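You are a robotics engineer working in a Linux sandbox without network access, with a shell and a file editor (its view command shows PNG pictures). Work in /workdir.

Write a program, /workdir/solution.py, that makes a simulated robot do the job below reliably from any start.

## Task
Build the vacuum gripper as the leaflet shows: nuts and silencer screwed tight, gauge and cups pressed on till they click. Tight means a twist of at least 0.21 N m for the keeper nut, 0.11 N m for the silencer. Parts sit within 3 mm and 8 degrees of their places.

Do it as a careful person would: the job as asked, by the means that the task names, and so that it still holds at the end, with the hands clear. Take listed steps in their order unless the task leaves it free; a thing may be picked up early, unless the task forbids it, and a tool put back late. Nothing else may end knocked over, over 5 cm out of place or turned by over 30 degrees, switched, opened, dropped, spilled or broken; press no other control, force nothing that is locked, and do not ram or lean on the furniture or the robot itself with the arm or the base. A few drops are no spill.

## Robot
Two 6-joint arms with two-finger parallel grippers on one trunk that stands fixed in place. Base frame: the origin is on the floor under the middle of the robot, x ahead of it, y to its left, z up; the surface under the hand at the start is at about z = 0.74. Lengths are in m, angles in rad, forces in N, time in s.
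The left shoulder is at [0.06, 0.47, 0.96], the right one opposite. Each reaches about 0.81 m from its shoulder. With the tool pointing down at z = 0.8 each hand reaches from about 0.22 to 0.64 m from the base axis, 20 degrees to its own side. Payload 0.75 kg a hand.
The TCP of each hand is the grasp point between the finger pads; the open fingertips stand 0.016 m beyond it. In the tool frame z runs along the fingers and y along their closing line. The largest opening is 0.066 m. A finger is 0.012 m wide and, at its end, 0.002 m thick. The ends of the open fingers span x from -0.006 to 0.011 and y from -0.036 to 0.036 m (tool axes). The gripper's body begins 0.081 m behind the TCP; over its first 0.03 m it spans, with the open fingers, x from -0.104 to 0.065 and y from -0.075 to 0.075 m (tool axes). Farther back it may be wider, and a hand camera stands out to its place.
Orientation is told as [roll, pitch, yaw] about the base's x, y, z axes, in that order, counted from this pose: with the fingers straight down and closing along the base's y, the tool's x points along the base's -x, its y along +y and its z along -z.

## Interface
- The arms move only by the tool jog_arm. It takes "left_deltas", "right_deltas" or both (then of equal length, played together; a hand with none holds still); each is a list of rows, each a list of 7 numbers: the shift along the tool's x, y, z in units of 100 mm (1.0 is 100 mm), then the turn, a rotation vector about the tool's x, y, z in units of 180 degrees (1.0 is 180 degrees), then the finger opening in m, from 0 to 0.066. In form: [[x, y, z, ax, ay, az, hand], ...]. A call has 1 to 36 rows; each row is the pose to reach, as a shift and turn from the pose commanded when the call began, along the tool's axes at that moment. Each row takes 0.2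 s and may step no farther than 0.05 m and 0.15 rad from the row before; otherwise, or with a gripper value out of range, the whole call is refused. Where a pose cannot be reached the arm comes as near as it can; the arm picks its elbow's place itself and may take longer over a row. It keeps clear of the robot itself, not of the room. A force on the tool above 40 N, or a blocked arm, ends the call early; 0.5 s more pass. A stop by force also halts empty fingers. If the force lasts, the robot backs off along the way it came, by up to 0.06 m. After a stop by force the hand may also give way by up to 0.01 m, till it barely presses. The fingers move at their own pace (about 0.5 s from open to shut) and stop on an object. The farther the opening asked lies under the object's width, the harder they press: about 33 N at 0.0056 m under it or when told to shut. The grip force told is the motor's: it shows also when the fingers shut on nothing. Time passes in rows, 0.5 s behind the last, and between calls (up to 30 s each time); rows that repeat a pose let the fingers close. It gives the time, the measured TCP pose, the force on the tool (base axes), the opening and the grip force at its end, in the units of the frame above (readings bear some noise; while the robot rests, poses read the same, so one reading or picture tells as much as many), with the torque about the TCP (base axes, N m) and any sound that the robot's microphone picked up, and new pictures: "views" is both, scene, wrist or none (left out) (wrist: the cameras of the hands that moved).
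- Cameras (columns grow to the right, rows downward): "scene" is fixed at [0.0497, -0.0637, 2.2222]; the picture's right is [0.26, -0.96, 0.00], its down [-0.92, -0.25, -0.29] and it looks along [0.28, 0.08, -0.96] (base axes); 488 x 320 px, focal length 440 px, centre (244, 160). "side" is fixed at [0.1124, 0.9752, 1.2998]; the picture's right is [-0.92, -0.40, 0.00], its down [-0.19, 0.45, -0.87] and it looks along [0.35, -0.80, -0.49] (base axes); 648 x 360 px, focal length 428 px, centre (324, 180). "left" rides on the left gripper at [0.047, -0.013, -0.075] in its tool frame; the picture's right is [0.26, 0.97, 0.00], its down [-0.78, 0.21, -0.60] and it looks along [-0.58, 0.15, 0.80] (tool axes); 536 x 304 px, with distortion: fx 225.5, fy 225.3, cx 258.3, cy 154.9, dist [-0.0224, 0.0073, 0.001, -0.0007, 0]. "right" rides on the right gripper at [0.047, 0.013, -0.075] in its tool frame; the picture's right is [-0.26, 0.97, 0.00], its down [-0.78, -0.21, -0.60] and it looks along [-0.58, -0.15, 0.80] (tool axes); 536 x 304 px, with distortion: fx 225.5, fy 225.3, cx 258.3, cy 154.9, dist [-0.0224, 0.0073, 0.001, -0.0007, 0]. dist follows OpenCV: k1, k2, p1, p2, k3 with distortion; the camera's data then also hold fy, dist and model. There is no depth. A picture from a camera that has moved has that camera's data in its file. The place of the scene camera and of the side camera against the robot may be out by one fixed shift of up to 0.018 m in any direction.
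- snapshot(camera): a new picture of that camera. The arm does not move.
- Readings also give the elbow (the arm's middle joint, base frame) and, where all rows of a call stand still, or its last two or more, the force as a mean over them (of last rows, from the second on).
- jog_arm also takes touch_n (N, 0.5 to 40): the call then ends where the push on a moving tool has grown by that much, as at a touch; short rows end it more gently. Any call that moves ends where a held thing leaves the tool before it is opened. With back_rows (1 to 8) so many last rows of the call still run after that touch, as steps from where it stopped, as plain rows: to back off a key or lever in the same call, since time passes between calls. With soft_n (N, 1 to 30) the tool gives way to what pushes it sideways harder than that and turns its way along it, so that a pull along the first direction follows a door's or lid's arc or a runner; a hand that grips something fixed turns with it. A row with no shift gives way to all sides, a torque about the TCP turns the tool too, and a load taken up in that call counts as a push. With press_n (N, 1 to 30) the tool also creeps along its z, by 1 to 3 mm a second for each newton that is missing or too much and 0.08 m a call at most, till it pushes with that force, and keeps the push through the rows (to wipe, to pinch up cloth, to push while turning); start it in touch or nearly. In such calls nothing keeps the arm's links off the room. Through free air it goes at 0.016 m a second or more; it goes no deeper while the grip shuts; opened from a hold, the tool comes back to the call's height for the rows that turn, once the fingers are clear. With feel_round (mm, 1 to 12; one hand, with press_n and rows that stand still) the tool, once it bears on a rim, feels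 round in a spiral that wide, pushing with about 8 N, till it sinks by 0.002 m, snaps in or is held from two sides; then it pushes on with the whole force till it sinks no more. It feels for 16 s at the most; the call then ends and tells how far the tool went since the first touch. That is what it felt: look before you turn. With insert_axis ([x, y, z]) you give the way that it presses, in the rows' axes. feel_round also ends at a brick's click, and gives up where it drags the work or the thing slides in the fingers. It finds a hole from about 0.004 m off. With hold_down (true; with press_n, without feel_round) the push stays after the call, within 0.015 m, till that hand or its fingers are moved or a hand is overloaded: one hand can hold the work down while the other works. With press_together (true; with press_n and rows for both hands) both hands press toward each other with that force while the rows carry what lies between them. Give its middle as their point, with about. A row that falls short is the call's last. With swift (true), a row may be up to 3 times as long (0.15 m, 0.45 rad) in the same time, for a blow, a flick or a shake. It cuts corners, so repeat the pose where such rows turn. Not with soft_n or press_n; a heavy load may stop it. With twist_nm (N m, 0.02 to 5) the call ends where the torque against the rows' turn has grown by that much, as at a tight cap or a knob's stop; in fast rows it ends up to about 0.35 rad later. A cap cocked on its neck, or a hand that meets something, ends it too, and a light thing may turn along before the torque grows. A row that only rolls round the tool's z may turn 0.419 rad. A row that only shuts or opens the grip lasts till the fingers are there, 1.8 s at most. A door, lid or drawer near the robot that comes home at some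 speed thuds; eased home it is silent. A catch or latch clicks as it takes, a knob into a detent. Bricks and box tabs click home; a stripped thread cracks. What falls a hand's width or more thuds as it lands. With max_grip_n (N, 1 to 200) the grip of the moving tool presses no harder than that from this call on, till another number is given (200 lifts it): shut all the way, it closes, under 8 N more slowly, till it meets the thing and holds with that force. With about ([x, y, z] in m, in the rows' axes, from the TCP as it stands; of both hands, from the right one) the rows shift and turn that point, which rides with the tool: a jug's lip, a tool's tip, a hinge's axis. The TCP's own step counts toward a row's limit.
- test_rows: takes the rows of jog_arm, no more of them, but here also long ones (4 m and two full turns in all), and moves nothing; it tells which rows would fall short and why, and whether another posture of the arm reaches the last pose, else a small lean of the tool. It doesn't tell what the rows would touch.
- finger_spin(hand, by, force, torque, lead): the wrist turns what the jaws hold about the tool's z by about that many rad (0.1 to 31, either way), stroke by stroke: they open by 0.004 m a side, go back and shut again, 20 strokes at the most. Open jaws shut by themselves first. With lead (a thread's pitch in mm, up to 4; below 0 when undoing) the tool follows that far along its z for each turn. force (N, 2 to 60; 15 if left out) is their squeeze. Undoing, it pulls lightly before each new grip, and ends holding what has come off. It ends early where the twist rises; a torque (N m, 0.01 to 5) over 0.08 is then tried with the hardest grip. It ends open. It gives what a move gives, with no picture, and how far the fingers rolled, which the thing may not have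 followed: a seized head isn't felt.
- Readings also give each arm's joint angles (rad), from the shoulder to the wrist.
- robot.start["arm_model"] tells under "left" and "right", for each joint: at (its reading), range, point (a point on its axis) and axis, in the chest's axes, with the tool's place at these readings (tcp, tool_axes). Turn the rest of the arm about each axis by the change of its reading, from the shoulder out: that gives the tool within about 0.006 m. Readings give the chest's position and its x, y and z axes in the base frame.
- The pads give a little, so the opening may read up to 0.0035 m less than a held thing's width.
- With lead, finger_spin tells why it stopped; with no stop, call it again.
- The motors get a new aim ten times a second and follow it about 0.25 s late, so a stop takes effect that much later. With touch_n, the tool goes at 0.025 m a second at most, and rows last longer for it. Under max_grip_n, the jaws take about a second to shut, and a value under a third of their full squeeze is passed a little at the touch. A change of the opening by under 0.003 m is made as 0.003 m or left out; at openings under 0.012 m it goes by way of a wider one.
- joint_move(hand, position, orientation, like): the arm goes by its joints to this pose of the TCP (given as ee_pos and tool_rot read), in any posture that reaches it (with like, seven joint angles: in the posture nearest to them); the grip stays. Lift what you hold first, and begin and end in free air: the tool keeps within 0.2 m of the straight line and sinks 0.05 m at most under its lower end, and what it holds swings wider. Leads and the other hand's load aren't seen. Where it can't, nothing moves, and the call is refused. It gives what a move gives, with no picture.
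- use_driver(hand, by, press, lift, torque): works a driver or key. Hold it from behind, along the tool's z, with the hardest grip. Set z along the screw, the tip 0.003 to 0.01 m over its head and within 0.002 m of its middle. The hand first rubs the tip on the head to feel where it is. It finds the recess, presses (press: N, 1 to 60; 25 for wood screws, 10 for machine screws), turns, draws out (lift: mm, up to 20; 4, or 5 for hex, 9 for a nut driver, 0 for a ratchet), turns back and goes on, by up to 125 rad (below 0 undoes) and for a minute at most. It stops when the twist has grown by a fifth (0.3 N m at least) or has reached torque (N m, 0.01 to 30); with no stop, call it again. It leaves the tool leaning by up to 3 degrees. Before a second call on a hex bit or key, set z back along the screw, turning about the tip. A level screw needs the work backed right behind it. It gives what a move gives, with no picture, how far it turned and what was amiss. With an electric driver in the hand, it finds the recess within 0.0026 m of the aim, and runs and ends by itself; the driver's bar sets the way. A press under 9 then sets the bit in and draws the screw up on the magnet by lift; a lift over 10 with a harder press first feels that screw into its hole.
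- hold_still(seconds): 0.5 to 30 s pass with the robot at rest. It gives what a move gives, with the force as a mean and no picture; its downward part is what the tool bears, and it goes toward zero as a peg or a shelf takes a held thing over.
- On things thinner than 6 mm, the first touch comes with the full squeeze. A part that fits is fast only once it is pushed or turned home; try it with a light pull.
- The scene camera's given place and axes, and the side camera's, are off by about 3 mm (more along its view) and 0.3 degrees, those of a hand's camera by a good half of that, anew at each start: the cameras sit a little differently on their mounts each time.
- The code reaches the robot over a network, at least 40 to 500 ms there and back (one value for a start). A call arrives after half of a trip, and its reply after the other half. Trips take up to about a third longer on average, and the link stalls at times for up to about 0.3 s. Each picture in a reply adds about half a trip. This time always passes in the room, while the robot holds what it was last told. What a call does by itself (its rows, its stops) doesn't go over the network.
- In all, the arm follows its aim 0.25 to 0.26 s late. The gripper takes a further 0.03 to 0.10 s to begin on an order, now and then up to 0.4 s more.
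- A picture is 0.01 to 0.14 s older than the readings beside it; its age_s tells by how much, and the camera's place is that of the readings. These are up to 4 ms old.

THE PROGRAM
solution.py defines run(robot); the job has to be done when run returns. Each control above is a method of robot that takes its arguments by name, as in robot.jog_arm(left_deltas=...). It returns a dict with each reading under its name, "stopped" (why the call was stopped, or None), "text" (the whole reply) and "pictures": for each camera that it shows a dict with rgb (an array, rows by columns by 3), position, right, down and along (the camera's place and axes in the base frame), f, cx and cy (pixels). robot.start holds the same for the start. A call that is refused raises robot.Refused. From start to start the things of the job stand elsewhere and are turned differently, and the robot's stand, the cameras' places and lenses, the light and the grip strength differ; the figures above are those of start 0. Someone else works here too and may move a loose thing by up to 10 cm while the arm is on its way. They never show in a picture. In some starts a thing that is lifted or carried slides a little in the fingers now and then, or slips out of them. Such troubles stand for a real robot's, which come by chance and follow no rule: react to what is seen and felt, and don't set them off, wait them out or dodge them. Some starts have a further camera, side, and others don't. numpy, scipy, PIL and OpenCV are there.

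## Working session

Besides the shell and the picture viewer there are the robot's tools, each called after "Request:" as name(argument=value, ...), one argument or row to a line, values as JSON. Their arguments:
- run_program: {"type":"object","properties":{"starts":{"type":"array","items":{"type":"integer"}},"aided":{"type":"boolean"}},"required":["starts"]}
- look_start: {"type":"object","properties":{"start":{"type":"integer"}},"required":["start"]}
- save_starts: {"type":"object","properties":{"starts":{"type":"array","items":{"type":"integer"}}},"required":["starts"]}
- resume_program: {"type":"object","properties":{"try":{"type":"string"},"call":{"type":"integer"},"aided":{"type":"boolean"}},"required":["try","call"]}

Start 0 reads:
time_s: 0.0
left_ee_pos: [0.3305, 0.1263, 1.0214]
left_tool_rot: [0.011, 0.009, 0.0]
left_force: [-0.9, 0.6, 0.1]
left_ft_torque: [0.0, -0.01, 0.03]
left_opening: 0.0661
left_grasp_force: 0.1
left_joint angles: [0.904, 0.281, 0.0, 1.325, 0.0, 1.548, 0.902]
left_elbow: [0.1469, 0.36, 1.232]
right_ee_pos: [0.3861, -0.1597, 0.9777]
right_tool_rot: [-0.007, 0.008, 0.002]
right_force: [-0.2, -0.1, 0.5]
right_ft_torque: [0.0, -0.01, 0.0]
right_opening: 0.0661
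right_grasp_force: 0.1
right_joint angles: [0.759, 0.339, 0.0, 1.384, 0.002, 1.429, 0.759]
right_elbow: [0.1733, -0.3631, 1.2231]
chest position: [0.0001, 0.0001, 0.9599]
chest axes: [[1.0, 0.0004, 0.0], [-0.0004, 1.0, 0.0], [0.0, 0.0, 1.0]]
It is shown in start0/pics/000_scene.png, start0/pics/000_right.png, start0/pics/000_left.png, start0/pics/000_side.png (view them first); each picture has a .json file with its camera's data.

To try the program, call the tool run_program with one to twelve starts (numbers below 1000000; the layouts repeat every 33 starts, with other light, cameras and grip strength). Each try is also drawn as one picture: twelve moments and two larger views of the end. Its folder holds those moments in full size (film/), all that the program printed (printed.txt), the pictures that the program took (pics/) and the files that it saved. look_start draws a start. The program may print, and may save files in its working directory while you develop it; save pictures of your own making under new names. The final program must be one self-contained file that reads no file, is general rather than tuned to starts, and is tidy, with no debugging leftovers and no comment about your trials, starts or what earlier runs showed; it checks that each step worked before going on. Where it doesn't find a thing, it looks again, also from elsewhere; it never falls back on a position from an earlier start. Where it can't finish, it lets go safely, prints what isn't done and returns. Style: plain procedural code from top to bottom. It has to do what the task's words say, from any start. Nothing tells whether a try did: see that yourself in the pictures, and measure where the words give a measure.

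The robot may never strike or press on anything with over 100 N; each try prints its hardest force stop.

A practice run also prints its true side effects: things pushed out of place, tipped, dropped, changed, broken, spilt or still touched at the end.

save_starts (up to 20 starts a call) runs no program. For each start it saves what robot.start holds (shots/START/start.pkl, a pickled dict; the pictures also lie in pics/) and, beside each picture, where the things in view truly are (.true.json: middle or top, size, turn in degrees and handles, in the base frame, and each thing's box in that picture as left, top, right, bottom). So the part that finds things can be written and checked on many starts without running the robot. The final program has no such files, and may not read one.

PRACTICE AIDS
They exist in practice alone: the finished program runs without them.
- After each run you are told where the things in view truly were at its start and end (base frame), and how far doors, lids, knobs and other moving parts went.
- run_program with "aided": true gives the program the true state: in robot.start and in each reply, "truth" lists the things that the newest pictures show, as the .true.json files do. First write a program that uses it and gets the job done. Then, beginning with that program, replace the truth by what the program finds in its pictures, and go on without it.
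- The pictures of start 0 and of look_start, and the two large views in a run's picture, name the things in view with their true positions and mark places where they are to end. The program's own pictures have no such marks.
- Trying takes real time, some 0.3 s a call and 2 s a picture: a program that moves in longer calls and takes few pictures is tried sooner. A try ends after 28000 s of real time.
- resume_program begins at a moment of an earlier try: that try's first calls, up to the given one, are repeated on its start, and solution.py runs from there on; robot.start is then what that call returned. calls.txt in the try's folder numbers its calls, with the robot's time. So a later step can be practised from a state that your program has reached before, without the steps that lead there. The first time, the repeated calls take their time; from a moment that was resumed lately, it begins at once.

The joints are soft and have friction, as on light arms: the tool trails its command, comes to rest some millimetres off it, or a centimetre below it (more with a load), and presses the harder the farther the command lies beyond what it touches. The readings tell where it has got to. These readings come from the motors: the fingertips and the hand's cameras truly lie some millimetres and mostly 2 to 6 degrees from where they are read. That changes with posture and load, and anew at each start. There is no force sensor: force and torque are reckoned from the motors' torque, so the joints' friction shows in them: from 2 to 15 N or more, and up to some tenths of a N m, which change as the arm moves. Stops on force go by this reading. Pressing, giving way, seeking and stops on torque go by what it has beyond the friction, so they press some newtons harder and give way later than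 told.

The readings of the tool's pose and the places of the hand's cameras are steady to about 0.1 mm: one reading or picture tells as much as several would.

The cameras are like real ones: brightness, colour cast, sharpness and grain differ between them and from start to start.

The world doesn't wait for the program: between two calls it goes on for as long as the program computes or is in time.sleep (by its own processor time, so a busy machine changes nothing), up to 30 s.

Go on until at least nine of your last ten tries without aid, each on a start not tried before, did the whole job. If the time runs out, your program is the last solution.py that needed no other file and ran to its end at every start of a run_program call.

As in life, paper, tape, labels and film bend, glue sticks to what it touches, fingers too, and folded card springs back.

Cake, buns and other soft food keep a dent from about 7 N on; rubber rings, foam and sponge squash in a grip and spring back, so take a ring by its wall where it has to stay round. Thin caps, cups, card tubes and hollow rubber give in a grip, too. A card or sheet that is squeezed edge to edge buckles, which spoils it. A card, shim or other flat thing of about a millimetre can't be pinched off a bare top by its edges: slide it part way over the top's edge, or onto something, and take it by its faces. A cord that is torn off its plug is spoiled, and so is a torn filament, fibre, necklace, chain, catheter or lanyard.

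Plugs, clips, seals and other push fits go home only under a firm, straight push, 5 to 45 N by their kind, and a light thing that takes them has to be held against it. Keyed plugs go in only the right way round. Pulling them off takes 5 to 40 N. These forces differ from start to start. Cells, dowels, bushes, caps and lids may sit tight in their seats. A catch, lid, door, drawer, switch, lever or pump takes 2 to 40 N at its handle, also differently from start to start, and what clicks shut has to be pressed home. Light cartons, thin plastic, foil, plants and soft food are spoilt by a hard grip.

```bash
cd /workdir; ls -laR . | head -50; for f in start0/pics/*.json; do echo $f; cat $f; echo; done; nproc; free -g; python3 -V
```

```text
.:
total 16
drwxr-xr-x  4 agent agent 4096 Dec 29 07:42 .
drwxr-xr-x 22 root  root  4096 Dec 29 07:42 ..
drwxr-xr-x  2 agent agent 4096 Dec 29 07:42 pics
drwxr-xr-x  3 agent agent 4096 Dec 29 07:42 start0

./pics:
total 8
drwxr-xr-x 2 agent agent 4096 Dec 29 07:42 .
drwxr-xr-x 4 agent agent 4096 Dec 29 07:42 ..

./start0:
total 12
drwxr-xr-x 3 agent agent 4096 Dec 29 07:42 .
drwxr-xr-x 4 agent agent 4096 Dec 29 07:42 ..
drwxr-xr-x 2 agent agent 4096 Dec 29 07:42 pics

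./start0/pics:
total 1080
drwxr-xr-x 2 agent agent   4096 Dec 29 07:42 .
drwxr-xr-x 3 agent agent   4096 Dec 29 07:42 ..
-rw-r--r-- 1 agent agent    274 Jan  1  1970 000_left.json
-rw-r--r-- 1 agent agent 232881 Jan  1  1970 000_left.png
-rw-r--r-- 1 agent agent    279 Jan  1  1970 000_right.json
-rw-r--r-- 1 agent agent 231995 Jan  1  1970 000_right.png
-rw-r--r-- 1 agent agent    198 Jan  1  1970 000_scene.json
-rw-r--r-- 1 agent agent 283719 Jan  1  1970 000_scene.png
-rw-r--r-- 1 agent agent    198 Jan  1  1970 000_side.json
-rw-r--r-- 1 agent agent 325172 Jan  1  1970 000_side.png
start0/pics/000_left.json
{"position": [0.2846, 0.1129, 1.0972], "right": [-0.2531, 0.9674, 0.0107], "down": [0.781, 0.1978, 0.5924], "along": [0.571, 0.1584, -0.8056], "f": 225.5, "cx": 258.3, "cy": 154.9, "fy": 225.3, "dist": [-0.0224, 0.0073, 0.001, -0.0007, 0], "model": "radial", "age_s": 0.026}
start0/pics/000_right.json
{"position": [0.3399, -0.1471, 1.0535], "right": [0.2578, 0.9662, -0.0103], "down": [0.7799, -0.2018, 0.5924], "along": [0.5703, -0.1607, -0.8056], "f": 225.5, "cx": 258.3, "cy": 154.9, "fy": 225.3, "dist": [-0.0224, 0.0073, 0.001, -0.0007, 0], "model": "radial", "age_s": 0.046}
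start0/pics/000_scene.json
{"position": [0.0497, -0.0637, 2.2222], "right": [0.2636, -0.9646, 0.0], "down": [-0.924, -0.2525, -0.2871], "along": [0.2769, 0.0757, -0.9579], "f": 439.6, "cx": 244.0, "cy": 160.0, "age_s": 0.059}
start0/pics/000_side.json
{"position": [0.1124, 0.9752, 1.2998], "right": [-0.917, -0.3988, 0.0], "down": [-0.1938, 0.4458, -0.8739], "along": [0.3485, -0.8014, -0.4861], "f": 428.3, "cx": 324.0, "cy": 180.0, "age_s": 0.096}
2
               total        used        free      shared  buff/cache   available
Mem:               3           0           3           0           0           3
Swap:              0           0           0
Python 3.13.15
```

View /workdir/start0/pics/000_scene.png

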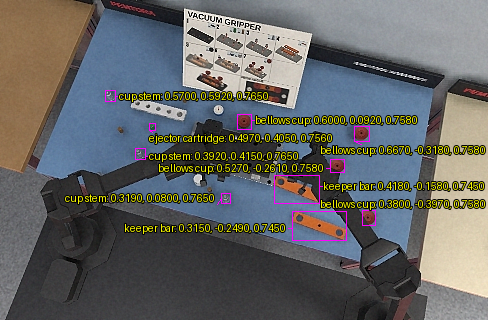

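View /workdir/start0/pics/000_right.png

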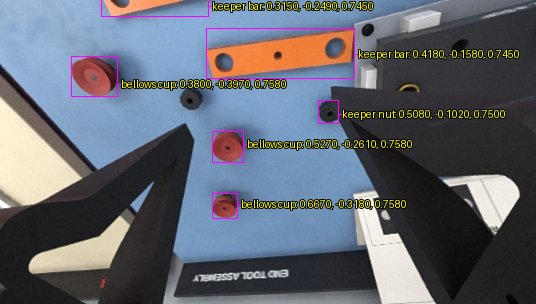

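View /workdir/start0/pics/000_left.png

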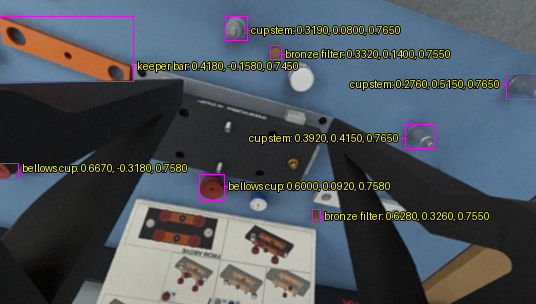

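View /workdir/start0/pics/000_side.png

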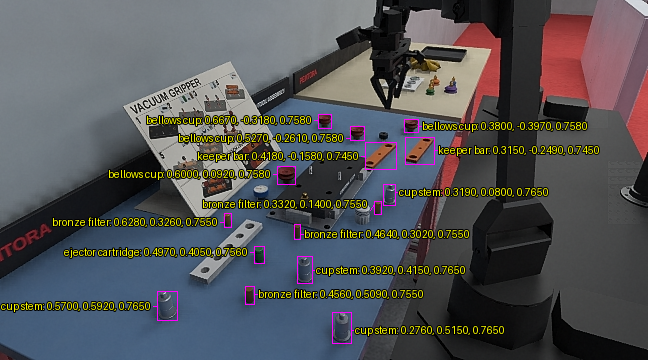

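Request:
save_starts(
  starts=[0,1,2,3,4,5,6,7,8,9,10,11,12,13,14,15,16,17,18,19],
)

```text
shots/0: start.pkl, pics/000_scene.true.json, pics/000_right.true.json, pics/000_left.true.json, pics/000_side.true.json
shots/1: start.pkl, pics/000_scene.true.json, pics/000_right.true.json, pics/000_left.true.json, pics/000_side.true.json
shots/2: start.pkl, pics/000_scene.true.json, pics/000_right.true.json, pics/000_left.true.json, pics/000_side.true.json
shots/3: start.pkl, pics/000_scene.true.json, pics/000_right.true.json, pics/000_left.true.json, pics/000_side.true.json
shots/4: start.pkl, pics/000_scene.true.json, pics/000_right.true.json, pics/000_left.true.json, pics/000_side.true.json
shots/5: start.pkl, pics/000_scene.true.json, pics/000_right.true.json, pics/000_left.true.json, pics/000_side.true.json
shots/6: start.pkl, pics/000_scene.true.json, pics/000_right.true.json, pics/000_left.true.json, pics/000_side.true.json
shots/7: start.pkl, pics/000_scene.true.json, pics/000_right.true.json, pics/000_left.true.json, pics/000_side.true.json
shots/8: start.pkl, pics/000_scene.true.json, pics/000_right.true.json, pics/000_left.true.json, pics/000_side.true.json
shots/9: start.pkl, pics/000_scene.true.json, pics/000_right.true.json, pics/000_left.true.json, pics/000_side.true.json
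shots/10: start.pkl, pics/000_scene.true.json, pics/000_right.true.json, pics/000_left.true.json, pics/000_side.true.json
shots/11: start.pkl, pics/000_scene.true.json, pics/000_right.true.json, pics/000_left.true.json, pics/000_side.true.json
shots/12: start.pkl, pics/000_scene.true.json, pics/000_right.true.json, pics/000_left.true.json, pics/000_side.true.json
shots/13: start.pkl, pics/000_scene.true.json, pics/000_right.true.json, pics/000_left.true.json, pics/000_side.true.json
shots/14: start.pkl, pics/000_scene.true.json, pics/000_right.true.json, pics/000_left.true.json, pics/000_side.true.json
shots/15: start.pkl, pics/000_scene.true.json, pics/000_right.true.json, pics/000_left.true.json, pics/000_side.true.json
shots/16: start.pkl, pics/000_scene.true.json, pics/000_right.true.json, pics/000_left.true.json, pics/000_side.true.json
shots/17: start.pkl, pics/000_scene.true.json, pics/000_right.true.json, pics/000_left.true.json, pics/000_side.true.json
shots/18: start.pkl, pics/000_scene.true.json, pics/000_right.true.json, pics/000_left.true.json, pics/000_side.true.json
shots/19: start.pkl, pics/000_scene.true.json, pics/000_right.true.json, pics/000_left.true.json, pics/000_side.true.json
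```

Request:
save_starts(
  starts=[20,21,22,23,24,25,26,27,28,29,30,31,32],
)

```text
shots/20: start.pkl, pics/000_scene.true.json, pics/000_right.true.json, pics/000_left.true.json, pics/000_side.true.json
shots/21: start.pkl, pics/000_scene.true.json, pics/000_right.true.json, pics/000_left.true.json, pics/000_side.true.json
shots/22: start.pkl, pics/000_scene.true.json, pics/000_right.true.json, pics/000_left.true.json, pics/000_side.true.json
shots/23: start.pkl, pics/000_scene.true.json, pics/000_right.true.json, pics/000_left.true.json, pics/000_side.true.json
shots/24: start.pkl, pics/000_scene.true.json, pics/000_right.true.json, pics/000_left.true.json, pics/000_side.true.json
shots/25: start.pkl, pics/000_scene.true.json, pics/000_right.true.json, pics/000_left.true.json, pics/000_side.true.json
shots/26: start.pkl, pics/000_scene.true.json, pics/000_right.true.json, pics/000_left.true.json, pics/000_side.true.json
shots/27: start.pkl, pics/000_scene.true.json, pics/000_right.true.json, pics/000_left.true.json, pics/000_side.true.json
shots/28: start.pkl, pics/000_scene.true.json, pics/000_right.true.json, pics/000_left.true.json, pics/000_side.true.json
shots/29: start.pkl, pics/000_scene.true.json, pics/000_right.true.json, pics/000_left.true.json, pics/000_side.true.json
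shots/30: start.pkl, pics/000_scene.true.json, pics/000_right.true.json, pics/000_left.true.json, pics/000_side.true.json
shots/31: start.pkl, pics/000_scene.true.json, pics/000_right.true.json, pics/000_left.true.json, pics/000_side.true.json
shots/32: start.pkl, pics/000_scene.true.json, pics/000_right.true.json, pics/000_left.true.json, pics/000_side.true.json
```

```bash
cd /workdir; ls -R shots/0; for c in scene side; do cat shots/0/pics/000_$c.true.json; echo; done; python3 -c "
import pickle
s=pickle.load(open('shots/0/start.pkl','rb'))
for k,v in s.items():
    if k=='pictures':
        for c,p in v.items(): print(c,{a:(b if a!='rgb' else b.shape) for a,b in p.items()})
    else: print(k,':',v)
"; pip list 2>/dev/null
```

```text
shots/0:
pics
start.pkl

shots/0/pics:
000_left.json
000_left.png
000_left.true.json
000_right.json
000_right.png
000_right.true.json
000_scene.json
000_scene.png
000_scene.true.json
000_side.json
000_side.png
000_side.true.json
{"time_s": 0.0, "things": [{"name": "bronze filter", "centre": [0.628, 0.326, 0.755], "size": [0.014, 0.014, 0.03], "yaw": 137.0, "tilt": 0, "foot_top_z": [0.74, 0.77]}, {"name": "cup stem", "centre": [0.276, 0.515, 0.765], "size": [0.03, 0.03, 0.05], "yaw": -95.0, "tilt": 0, "foot_top_z": [0.74, 0.79]}, {"name": "bronze filter", "centre": [0.464, 0.302, 0.755], "size": [0.014, 0.014, 0.03], "yaw": -126.0, "tilt": 0, "foot_top_z": [0.74, 0.77]}, {"name": "cup stem", "centre": [0.57, 0.592, 0.765], "size": [0.03, 0.03, 0.05], "yaw": 141.0, "tilt": 0, "foot_top_z": [0.74, 0.79], "box": [105, 90, 115, 101]}, {"name": "bronze filter", "centre": [0.332, 0.14, 0.755], "size": [0.014, 0.014, 0.03], "yaw": -10.0, "tilt": 0, "foot_top_z": [0.74, 0.77]}, {"name": "cup stem", "centre": [0.392, 0.415, 0.765], "size": [0.03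, 0.03, 0.05], "yaw": -36.0, "tilt": 0, "foot_top_z": [0.74, 0.79], "box": [135, 148, 145, 159]}, {"name": "bronze filter", "centre": [0.456, 0.509, 0.755], "size": [0.014, 0.014, 0.03], "yaw": -3.0, "tilt": 0, "foot_top_z": [0.74, 0.77]}, {"name": "cup stem", "centre": [0.319, 0.08, 0.765], "size": [0.03, 0.03, 0.05], "yaw": 104.0, "tilt": 0, "foot_top_z": [0.74, 0.79], "box": [221, 193, 230, 203]}, {"name": "keeper bar", "centre": [0.418, -0.158, 0.745], "size": [0.18, 0.036, 0.01], "yaw": 83.0, "tilt": 0, "foot_top_z": [0.74, 0.75], "box": [274, 175, 319, 203]}, {"name": "keeper bar", "centre": [0.315, -0.249, 0.745], "size": [0.18, 0.036, 0.01], "yaw": 85.0, "tilt": 0, "foot_top_z": [0.74, 0.75], "box": [292, 211, 346, 240]}, {"name": "ejector cartridge", "centre": [0.497, 0.405, 0.756], "size": [0.018, 0.018, 0.032], "yaw": 8.0, "tilt": 0, "foot_top_z": [0.74, 0.772], "box": [149, 123, 155, 130]}, {"name": "bellows cup", "centre": [0.6, 0.092, 0.758], "size": [0.048, 0.048, 0.036], "yaw": -62.0, "tilt": 0, "foot_top_z": [0.74, 0.776], "box": [237, 114, 251, 129]}, {"name": "bellows cup", "centre": [0.667, -0.318, 0.758], "size": [0.048, 0.048, 0.036], "yaw": 82.0, "tilt": 0, "foot_top_z": [0.74, 0.776], "box": [354, 126, 369, 141]}, {"name": "bellows cup", "centre": [0.38, -0.397, 0.758], "size": [0.048, 0.048, 0.036], "yaw": 1.0, "tilt": 0, "foot_top_z": [0.74, 0.776], "box": [362, 210, 375, 225]}, {"name": "bellows cup", "centre": [0.527, -0.261, 0.758], "size": [0.048, 0.048, 0.036], "yaw": -42.0, "tilt": 0, "foot_top_z": [0.74, 0.776], "box": [330, 159, 344, 172]}, {"name": "keeper nut", "centre": [0.508, -0.102, 0.75], "size": [0.03, 0.03, 0.021], "yaw": 4.0, "tilt": 0, "foot_top_z": [0.74, 0.761]}]}
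{"time_s": 0.0, "things": [{"name": "bronze filter", "centre": [0.628, 0.326, 0.755], "size": [0.014, 0.014, 0.03], "yaw": 137.0, "tilt": 0, "foot_top_z": [0.74, 0.77], "box": [224, 213, 231, 227]}, {"name": "cup stem", "centre": [0.276, 0.515, 0.765], "size": [0.03, 0.03, 0.05], "yaw": -95.0, "tilt": 0, "foot_top_z": [0.74, 0.79], "box": [332, 312, 351, 343]}, {"name": "bronze filter", "centre": [0.464, 0.302, 0.755], "size": [0.014, 0.014, 0.03], "yaw": -126.0, "tilt": 0, "foot_top_z": [0.74, 0.77], "box": [294, 224, 300, 239]}, {"name": "cup stem", "centre": [0.57, 0.592, 0.765], "size": [0.03, 0.03, 0.05], "yaw": 141.0, "tilt": 0, "foot_top_z": [0.74, 0.79], "box": [157, 291, 177, 320]}, {"name": "bronze filter", "centre": [0.332, 0.14, 0.755], "size": [0.014, 0.014, 0.03], "yaw": -10.0, "tilt": 0, "foot_top_z": [0.74, 0.77], "box": [374, 201, 381, 214]}, {"name": "cup stem", "centre": [0.392, 0.415, 0.765], "size": [0.03, 0.03, 0.05], "yaw": -36.0, "tilt": 0, "foot_top_z": [0.74, 0.79], "box": [297, 256, 312, 283]}, {"name": "bronze filter", "centre": [0.456, 0.509, 0.755], "size": [0.014, 0.014, 0.03], "yaw": -3.0, "tilt": 0, "foot_top_z": [0.74, 0.77], "box": [245, 286, 254, 304]}, {"name": "cup stem", "centre": [0.319, 0.08, 0.765], "size": [0.03, 0.03, 0.05], "yaw": 104.0, "tilt": 0, "foot_top_z": [0.74, 0.79], "box": [383, 184, 395, 205]}, {"name": "keeper bar", "centre": [0.418, -0.158, 0.745], "size": [0.18, 0.036, 0.01], "yaw": 83.0, "tilt": 0, "foot_top_z": [0.74, 0.75], "box": [365, 142, 396, 169]}, {"name": "keeper bar", "centre": [0.315, -0.249, 0.745], "size": [0.18, 0.036, 0.01], "yaw": 85.0, "tilt": 0, "foot_top_z": [0.74, 0.75], "box": [405, 137, 434, 164]}, {"name": "ejector cartridge", "centre": [0.497, 0.405, 0.756], "size": [0.018, 0.018, 0.032],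 "yaw": 8.0, "tilt": 0, "foot_top_z": [0.74, 0.772], "box": [254, 246, 264, 263]}, {"name": "bellows cup", "centre": [0.6, 0.092, 0.758], "size": [0.048, 0.048, 0.036], "yaw": -62.0, "tilt": 0, "foot_top_z": [0.74, 0.776], "box": [277, 166, 295, 184]}, {"name": "bellows cup", "centre": [0.667, -0.318, 0.758], "size": [0.048, 0.048, 0.036], "yaw": 82.0, "tilt": 0, "foot_top_z": [0.74, 0.776], "box": [318, 114, 331, 128]}, {"name": "bellows cup", "centre": [0.38, -0.397, 0.758], "size": [0.048, 0.048, 0.036], "yaw": 1.0, "tilt": 0, "foot_top_z": [0.74, 0.776], "box": [404, 119, 418, 132]}, {"name": "bellows cup", "centre": [0.527, -0.261, 0.758], "size": [0.048, 0.048, 0.036], "yaw": -42.0, "tilt": 0, "foot_top_z": [0.74, 0.776], "box": [350, 126, 364, 140]}, {"name": "keeper nut", "centre": [0.508, -0.102, 0.75], "size": [0.03, 0.03, 0.021], "yaw": 4.0, "tilt": 0, "foot_top_z": [0.74, 0.761]}]}
stopped : None
text : time_s: 0.0
left_ee_pos: [0.3305, 0.1263, 1.0214]
left_tool_rot: [0.011, 0.009, 0.0]
left_force: [-0.9, 0.6, 0.1]
left_ft_torque: [0.0, -0.01, 0.03]
left_opening: 0.0661
left_grasp_force: 0.1
left_joint angles: [0.904, 0.281, 0.0, 1.325, 0.0, 1.548, 0.902]
left_elbow: [0.1469, 0.36, 1.232]
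right_ee_pos: [0.3861, -0.1597, 0.9777]
right_tool_rot: [-0.007, 0.008, 0.002]
right_force: [-0.2, -0.1, 0.5]
right_ft_torque: [0.0, -0.01, 0.0]
right_opening: 0.0661
right_grasp_force: 0.1
right_joint angles: [0.759, 0.339, 0.0, 1.384, 0.002, 1.429, 0.759]
right_elbow: [0.1733, -0.3631, 1.2231]
chest position: [0.0001, 0.0001, 0.9599]
chest axes: [[1.0, 0.0004, 0.0], [-0.0004, 1.0, 0.0], [0.0, 0.0, 1.0]]
time_s : 0.0
left_ee_pos : [0.3305, 0.1263, 1.0214]
left_tool_rot : [0.011, 0.009, 0.0]
left_force : [-0.9, 0.6, 0.1]
left_ft_torque : [0.0, -0.01, 0.03]
left_opening : 0.0661
left_grasp_force : 0.1
left_joint angles : [0.904, 0.281, 0.0, 1.325, 0.0, 1.548, 0.902]
left_elbow : [0.1469, 0.36, 1.232]
right_ee_pos : [0.3861, -0.1597, 0.9777]
right_tool_rot : [-0.007, 0.008, 0.002]
right_force : [-0.2, -0.1, 0.5]
right_ft_torque : [0.0, -0.01, 0.0]
right_opening : 0.0661
right_grasp_force : 0.1
right_joint angles : [0.759, 0.339, 0.0, 1.384, 0.002, 1.429, 0.759]
right_elbow : [0.1733, -0.3631, 1.2231]
chest position : [0.0001, 0.0001, 0.9599]
chest axes : [[1.0, 0.0004, 0.0], [-0.0004, 1.0, 0.0], [0.0, 0.0, 1.0]]
scene {'position': array([ 0.0497, -0.0637,  2.2222]), 'right': array([ 0.2636, -0.9646,  0.    ]), 'down': array([-0.924 , -0.2525, -0.2871]), 'along': array([ 0.2769,  0.0757, -0.9579]), 'f': 439.6, 'cx': 244.0, 'cy': 160.0, 'age_s': 0.059, 'rgb': (320, 488, 3)}
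right {'position': array([ 0.3399, -0.1471,  1.0535]), 'right': array([ 0.2578,  0.9662, -0.0103]), 'down': array([ 0.7799, -0.2018,  0.5924]), 'along': array([ 0.5703, -0.1607, -0.8056]), 'f': 225.5, 'cx': 258.3, 'cy': 154.9, 'fy': 225.3, 'dist': array([-0.0224,  0.0073,  0.001 , -0.0007,  0.    ]), 'model': 'radial', 'age_s': 0.046, 'rgb': (304, 536, 3)}
left {'position': array([0.2846, 0.1129, 1.0972]), 'right': array([-0.2531,  0.9674,  0.0107]), 'down': array([0.781 , 0.1978, 0.5924]), 'along': array([ 0.571 ,  0.1584, -0.8056]), 'f': 225.5, 'cx': 258.3, 'cy': 154.9, 'fy': 225.3, 'dist': array([-0.0224,  0.0073,  0.001 , -0.0007,  0.    ]), 'model': 'radial', 'age_s': 0.026, 'rgb': (304, 536, 3)}
side {'position': array([0.1124, 0.9752, 1.2998]), 'right': array([-0.917 , -0.3988,  0.    ]), 'down': array([-0.1938,  0.4458, -0.8739]), 'along': array([ 0.3485, -0.8014, -0.4861]), 'f': 428.3, 'cx': 324.0, 'cy': 180.0, 'age_s': 0.096, 'rgb': (360, 648, 3)}
arm_model : {'left': {'at': [0.90391, 0.28082, 0.0, 1.3254, 0.0007, 1.54881, 0.90268], 'range': [[-3.05433, 3.05433], [-1.81514, 1.22173], [0.0, 0.0], [0.03491, 3.10669], [-3.05433, 3.05433], [-1.8326, 2.19911], [-3.05433, 3.05433]], 'point': [[0.06, 0.47, -0.048], [0.06, 0.47, 0.0], [0.06, 0.47, 0.0], [0.1468, 0.3597, 0.2717], [0.2705, 0.2026, 0.2646], [0.3323, 0.1241, 0.2611], [0.3313, 0.1252, 0.1564]], 'axis': [[0.0, 0.0, -1.0], [0.7858, 0.6185, 0.0], [0.0, 0.0, 0.0], [0.7858, 0.6185, 0.0], [-0.6181, 0.7853, 0.0354], [0.7857, 0.6186, -0.0007], [0.0088, -0.0101, 0.9999]], 'slides': [False, False, False, False, False, False, False], 'tcp': [0.3306, 0.1261, 0.0614], 'tool_axes': [[-1.0, 0.0004, 0.008], [0.0005, 0.9999, 0.0101], [-0.008, 0.0101, -0.9999]]}, 'right': {'at': [0.76009, 0.33877, 0.0, 1.38474, 0.00105, 1.4296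, 0.75852], 'range': [[-3.05433, 3.05433], [-1.81514, 1.22173], [0.0, 0.0], [0.03491, 3.10669], [-3.05433, 3.05433], [-1.8326, 2.19911], [-3.05433, 3.05433]], 'point': [[0.06, -0.47, -0.048], [0.06, -0.47, 0.0], [0.06, -0.47, 0.0], [0.173, -0.3626, 0.2632], [0.3163, -0.2264, 0.2327], [0.3879, -0.1583, 0.2175], [0.3869, -0.1591, 0.1128]], 'axis': [[0.0, 0.0, 1.0], [-0.6889, 0.7248, 0.0], [0.0, 0.0, 0.0], [-0.6889, 0.7248, 0.0], [0.7164, 0.6809, -0.1521], [-0.6888, 0.7249, 0.001], [-0.009, -0.0072, -0.9999]], 'slides': [False, False, False, False, False, False, False], 'tcp': [0.3862, -0.1598, 0.0178], 'tool_axes': [[-1.0, -0.0005, 0.0083], [-0.0006, 1.0, -0.0072], [-0.0083, -0.0072, -0.9999]]}}
```

View /workdir/v/a.png

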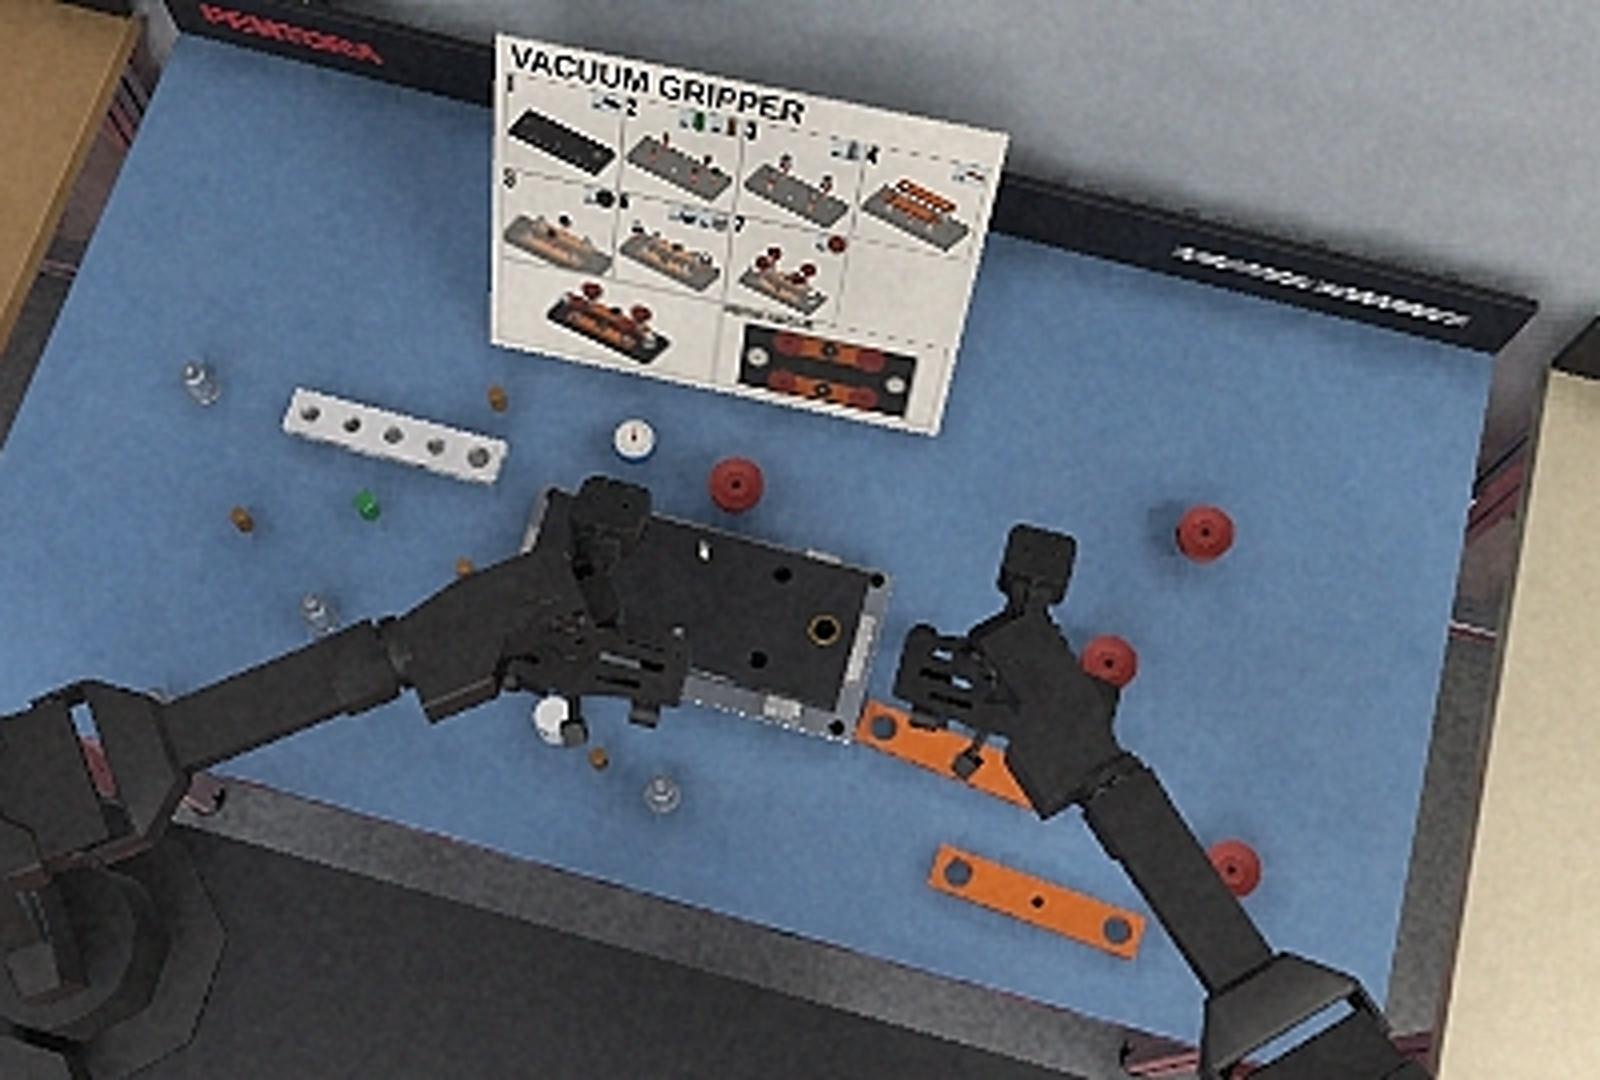

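View /workdir/v/b.png

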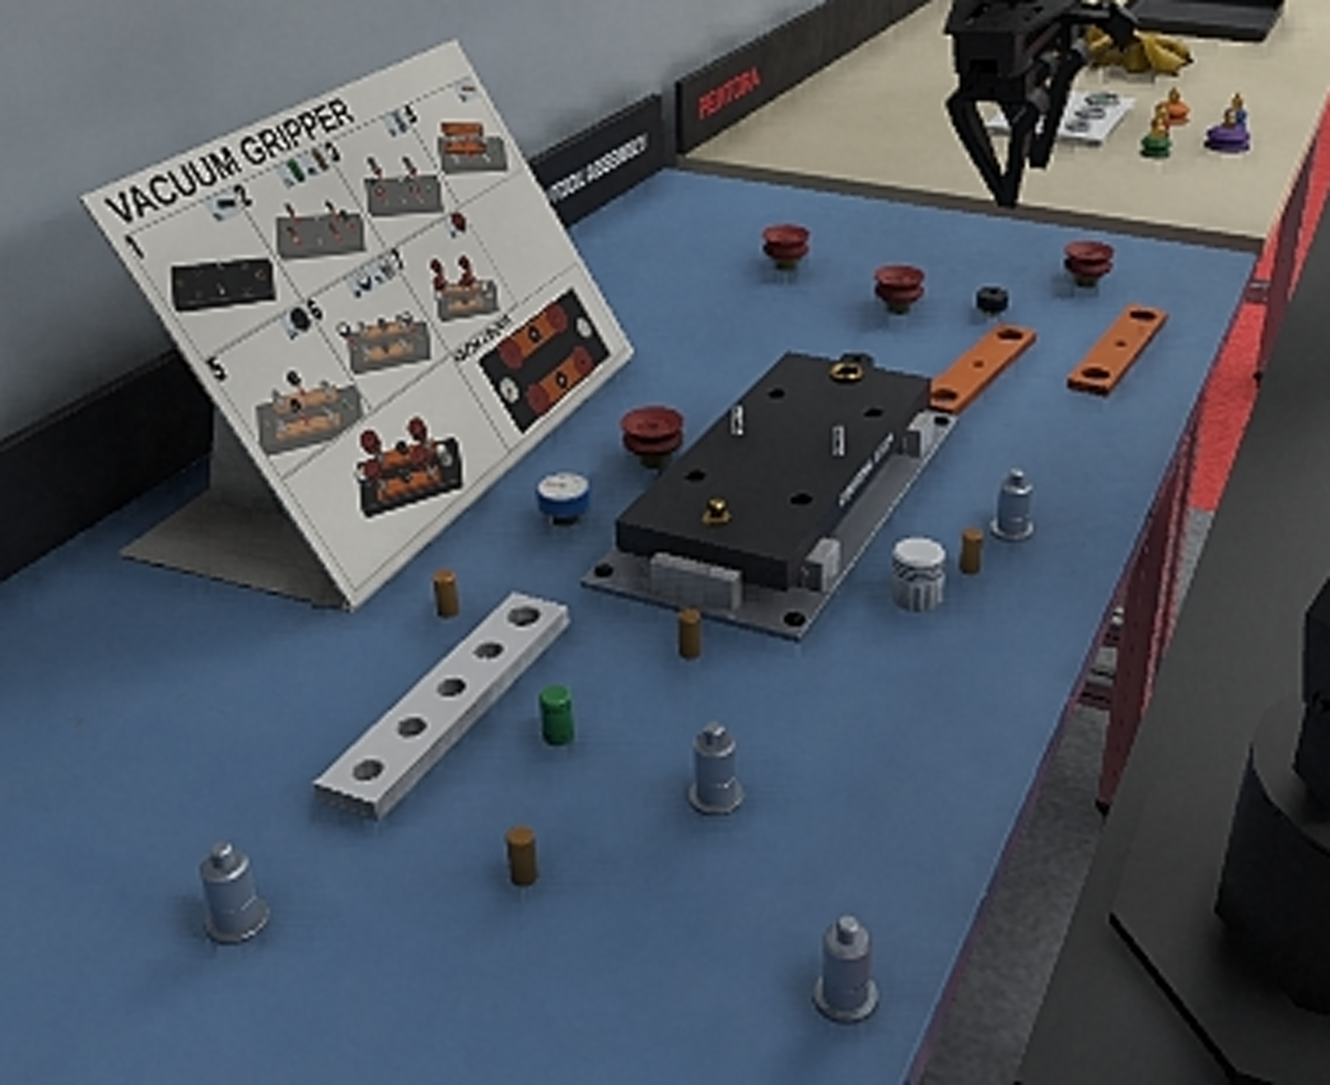

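View /workdir/v/c.png

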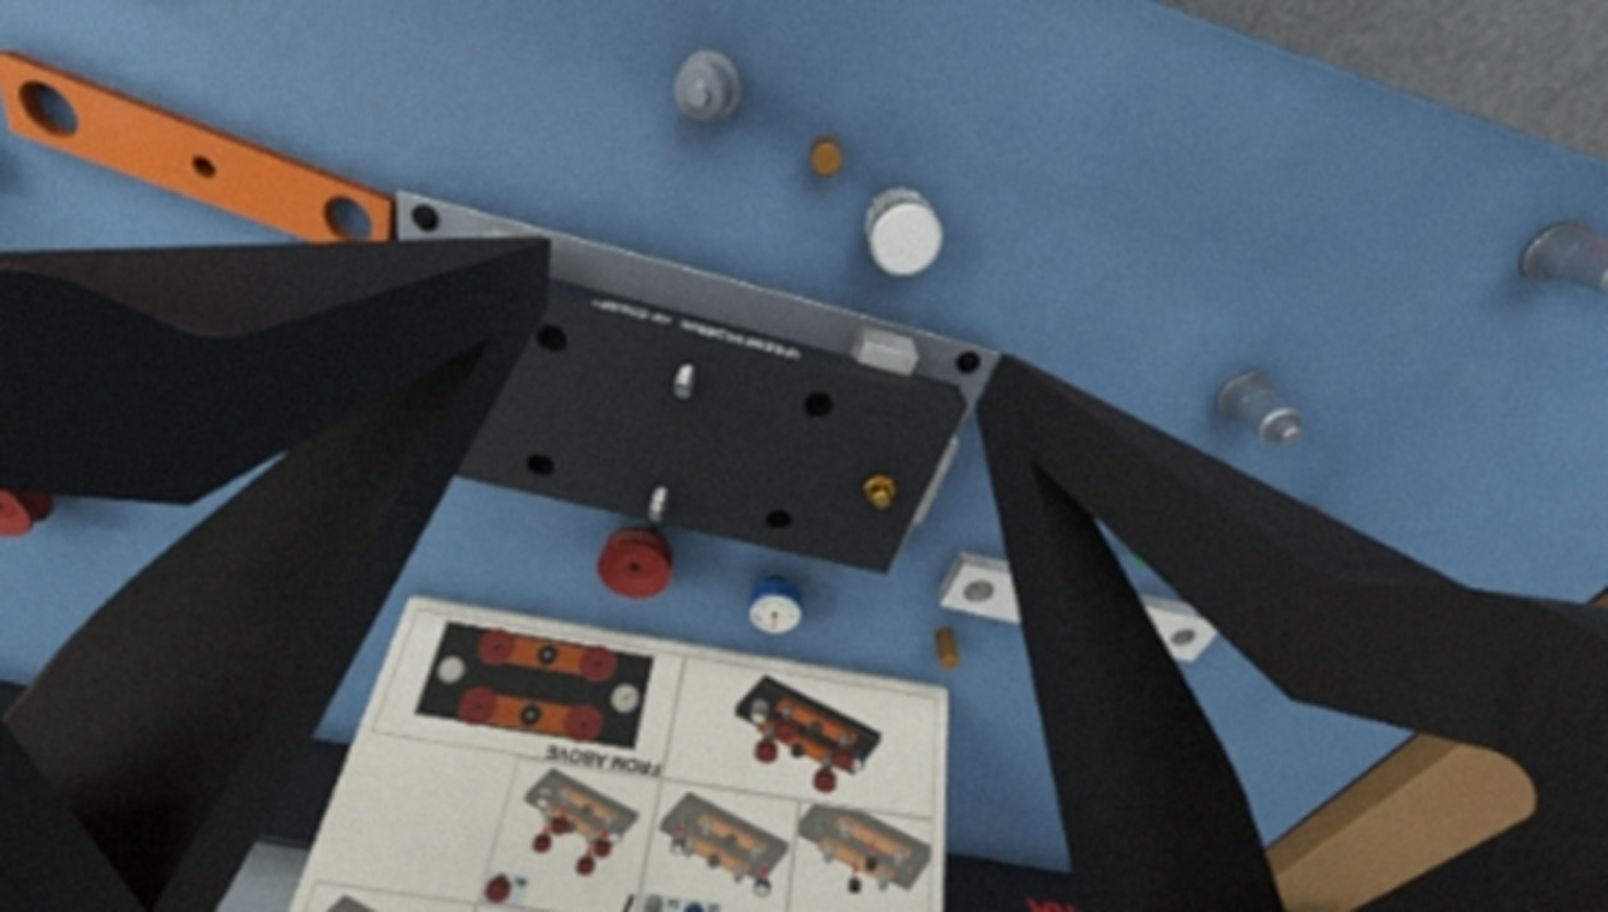

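View /workdir/v/d.png

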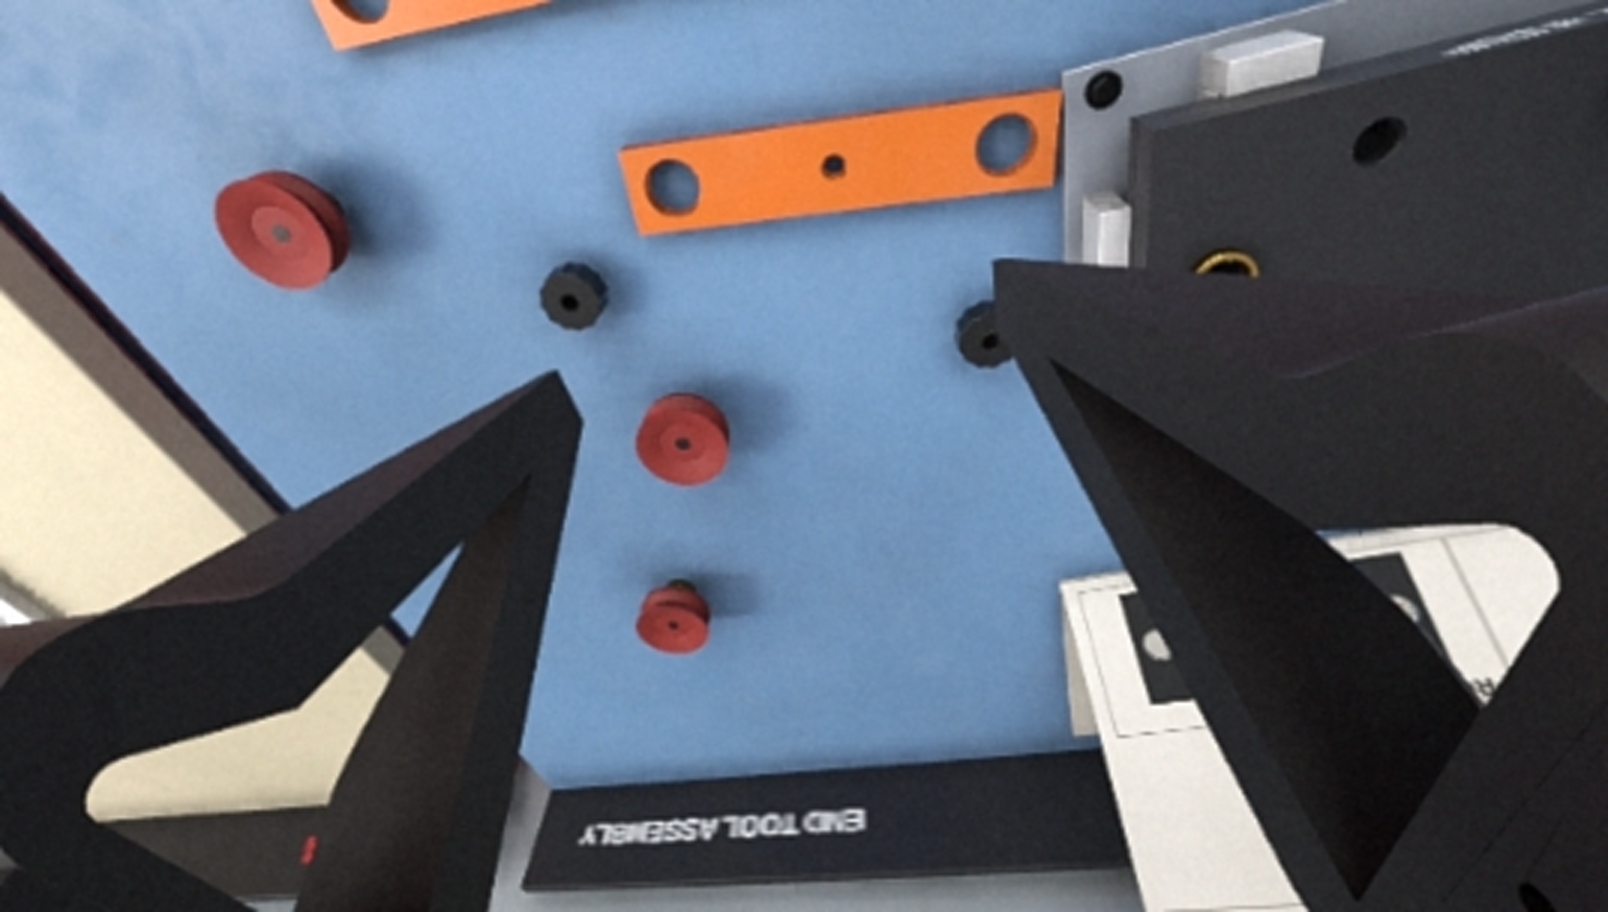

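```bash
cd /workdir; cat > mont.py <<'E'
import cv2,numpy as np,sys
def mont(files,dst,cols,s=1,labels=None):
    ims=[]
    for i,f in enumerate(files):
        im=cv2.imread(f) if isinstance(f,str) else f
        if im is None: continue
        im=cv2.resize(im,None,fx=s,fy=s,interpolation=cv2.INTER_CUBIC) if s!=1 else im.copy()
        lab=labels[i] if labels else (f[-28:] if isinstance(f,str) else str(i))
        cv2.putText(im,lab,(3,14),cv2.FONT_HERSHEY_SIMPLEX,0.45,(0,255,255),1)
        ims.append(im)
    h=max(i.shape[0] for i in ims);w=max(i.shape[1] for i in ims)
    rows=(len(ims)+cols-1)//cols
    M=np.zeros((rows*h,cols*w,3),np.uint8)
    for i,im in enumerate(ims):
        M[i//cols*h:i//cols*h+im.shape[0],i%cols*w:i%cols*w+im.shape[1]]=im
    cv2.imwrite(dst,M)
if __name__=='__main__':
    mont(sys.argv[4:],sys.argv[1],int(sys.argv[2]),float(sys.argv[3]))
E
python3 mont.py v/a.png 4 1 shots/{1..16}/pics/000_scene.png; python3 mont.py v/b.png 4 1 shots/{17..32}/pics/000_scene.png; ls shots/*/pics/000_side.png | wc -l
python3 - <<'E'
import json,glob,collections
for s in range(33):
    d=json.load(open(f'shots/{s}/pics/000_scene.true.json'))
    print(s,dict(collections.Counter(t['name'] for t in d['things'])))
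E
```

```text
33
0 {'bronze filter': 4, 'cup stem': 4, 'keeper bar': 2, 'ejector cartridge': 1, 'bellows cup': 4, 'keeper nut': 1}
1 {'bronze filter': 4, 'cup stem': 4, 'keeper bar': 2, 'ejector cartridge': 1, 'bellows cup': 4, 'keeper nut': 1}
2 {'bronze filter': 4, 'cup stem': 4, 'keeper bar': 2, 'ejector cartridge': 1, 'bellows cup': 4, 'keeper nut': 1}
3 {'bronze filter': 4, 'cup stem': 4, 'keeper bar': 2, 'ejector cartridge': 1, 'bellows cup': 4, 'keeper nut': 1}
4 {'bronze filter': 4, 'cup stem': 4, 'keeper bar': 2, 'ejector cartridge': 1, 'bellows cup': 4, 'keeper nut': 1}
5 {'bronze filter': 4, 'cup stem': 4, 'keeper bar': 2, 'ejector cartridge': 1, 'bellows cup': 4, 'keeper nut': 1}
6 {'bronze filter': 4, 'cup stem': 4, 'keeper bar': 2, 'ejector cartridge': 1, 'bellows cup': 4, 'keeper nut': 1}
7 {'bronze filter': 4, 'cup stem': 4, 'keeper bar': 2, 'ejector cartridge': 1, 'bellows cup': 4, 'keeper nut': 1}
8 {'bronze filter': 4, 'cup stem': 4, 'keeper bar': 2, 'ejector cartridge': 1, 'bellows cup': 4, 'keeper nut': 1}
9 {'bronze filter': 4, 'cup stem': 4, 'keeper bar': 2, 'ejector cartridge': 1, 'bellows cup': 4, 'keeper nut': 1}
10 {'bronze filter': 4, 'cup stem': 4, 'keeper bar': 2, 'ejector cartridge': 1, 'bellows cup': 4, 'keeper nut': 1}
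11 {'bronze filter': 4, 'cup stem': 4, 'keeper bar': 2, 'ejector cartridge': 1, 'bellows cup': 4, 'keeper nut': 1}
12 {'bronze filter': 4, 'cup stem': 4, 'keeper bar': 2, 'ejector cartridge': 1, 'bellows cup': 4, 'keeper nut': 1}
13 {'bronze filter': 4, 'cup stem': 4, 'keeper bar': 2, 'ejector cartridge': 1, 'bellows cup': 4, 'keeper nut': 1}
14 {'bronze filter': 4, 'cup stem': 4, 'keeper bar': 2, 'ejector cartridge': 1, 'bellows cup': 4, 'keeper nut': 1}
15 {'bronze filter': 4, 'cup stem': 4, 'keeper bar': 2, 'ejector cartridge': 1, 'bellows cup': 4, 'keeper nut': 1}
16 {'bronze filter': 4, 'cup stem': 4, 'keeper bar': 2, 'ejector cartridge': 1, 'bellows cup': 4, 'keeper nut': 1}
17 {'bronze filter': 4, 'cup stem': 4, 'keeper bar': 2, 'ejector cartridge': 1, 'bellows cup': 4, 'keeper nut': 1}
18 {'bronze filter': 4, 'cup stem': 4, 'keeper bar': 2, 'ejector cartridge': 1, 'bellows cup': 4, 'keeper nut': 1}
19 {'bronze filter': 4, 'cup stem': 4, 'keeper bar': 2, 'ejector cartridge': 1, 'bellows cup': 4, 'keeper nut': 1}
20 {'bronze filter': 4, 'cup stem': 4, 'keeper bar': 2, 'ejector cartridge': 1, 'bellows cup': 4, 'keeper nut': 1}
21 {'bronze filter': 4, 'cup stem': 4, 'keeper bar': 2, 'ejector cartridge': 1, 'bellows cup': 4, 'keeper nut': 1}
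22 {'bronze filter': 4, 'cup stem': 4, 'keeper bar': 2, 'ejector cartridge': 1, 'bellows cup': 4, 'keeper nut': 1}
23 {'bronze filter': 4, 'cup stem': 4, 'keeper bar': 2, 'ejector cartridge': 1, 'bellows cup': 4, 'keeper nut': 1}
24 {'bronze filter': 4, 'cup stem': 4, 'keeper bar': 2, 'ejector cartridge': 1, 'bellows cup': 4, 'keeper nut': 1}
25 {'bronze filter': 4, 'cup stem': 4, 'keeper bar': 2, 'ejector cartridge': 1, 'bellows cup': 4, 'keeper nut': 1}
26 {'bronze filter': 4, 'cup stem': 4, 'keeper bar': 2, 'ejector cartridge': 1, 'bellows cup': 4, 'keeper nut': 1}
27 {'bronze filter': 4, 'cup stem': 4, 'keeper bar': 2, 'ejector cartridge': 1, 'bellows cup': 4, 'keeper nut': 1}
28 {'bronze filter': 4, 'cup stem': 4, 'keeper bar': 2, 'ejector cartridge': 1, 'bellows cup': 4, 'keeper nut': 1}
29 {'bronze filter': 4, 'cup stem': 4, 'keeper bar': 2, 'ejector cartridge': 1, 'bellows cup': 4, 'keeper nut': 1}
30 {'bronze filter': 4, 'cup stem': 4, 'keeper bar': 2, 'ejector cartridge': 1, 'bellows cup': 4, 'keeper nut': 1}
31 {'bronze filter': 4, 'cup stem': 4, 'keeper bar': 2, 'ejector cartridge': 1, 'bellows cup': 4, 'keeper nut': 1}
32 {'bronze filter': 4, 'cup stem': 4, 'keeper bar': 2, 'ejector cartridge': 1, 'bellows cup': 4, 'keeper nut': 1}
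```

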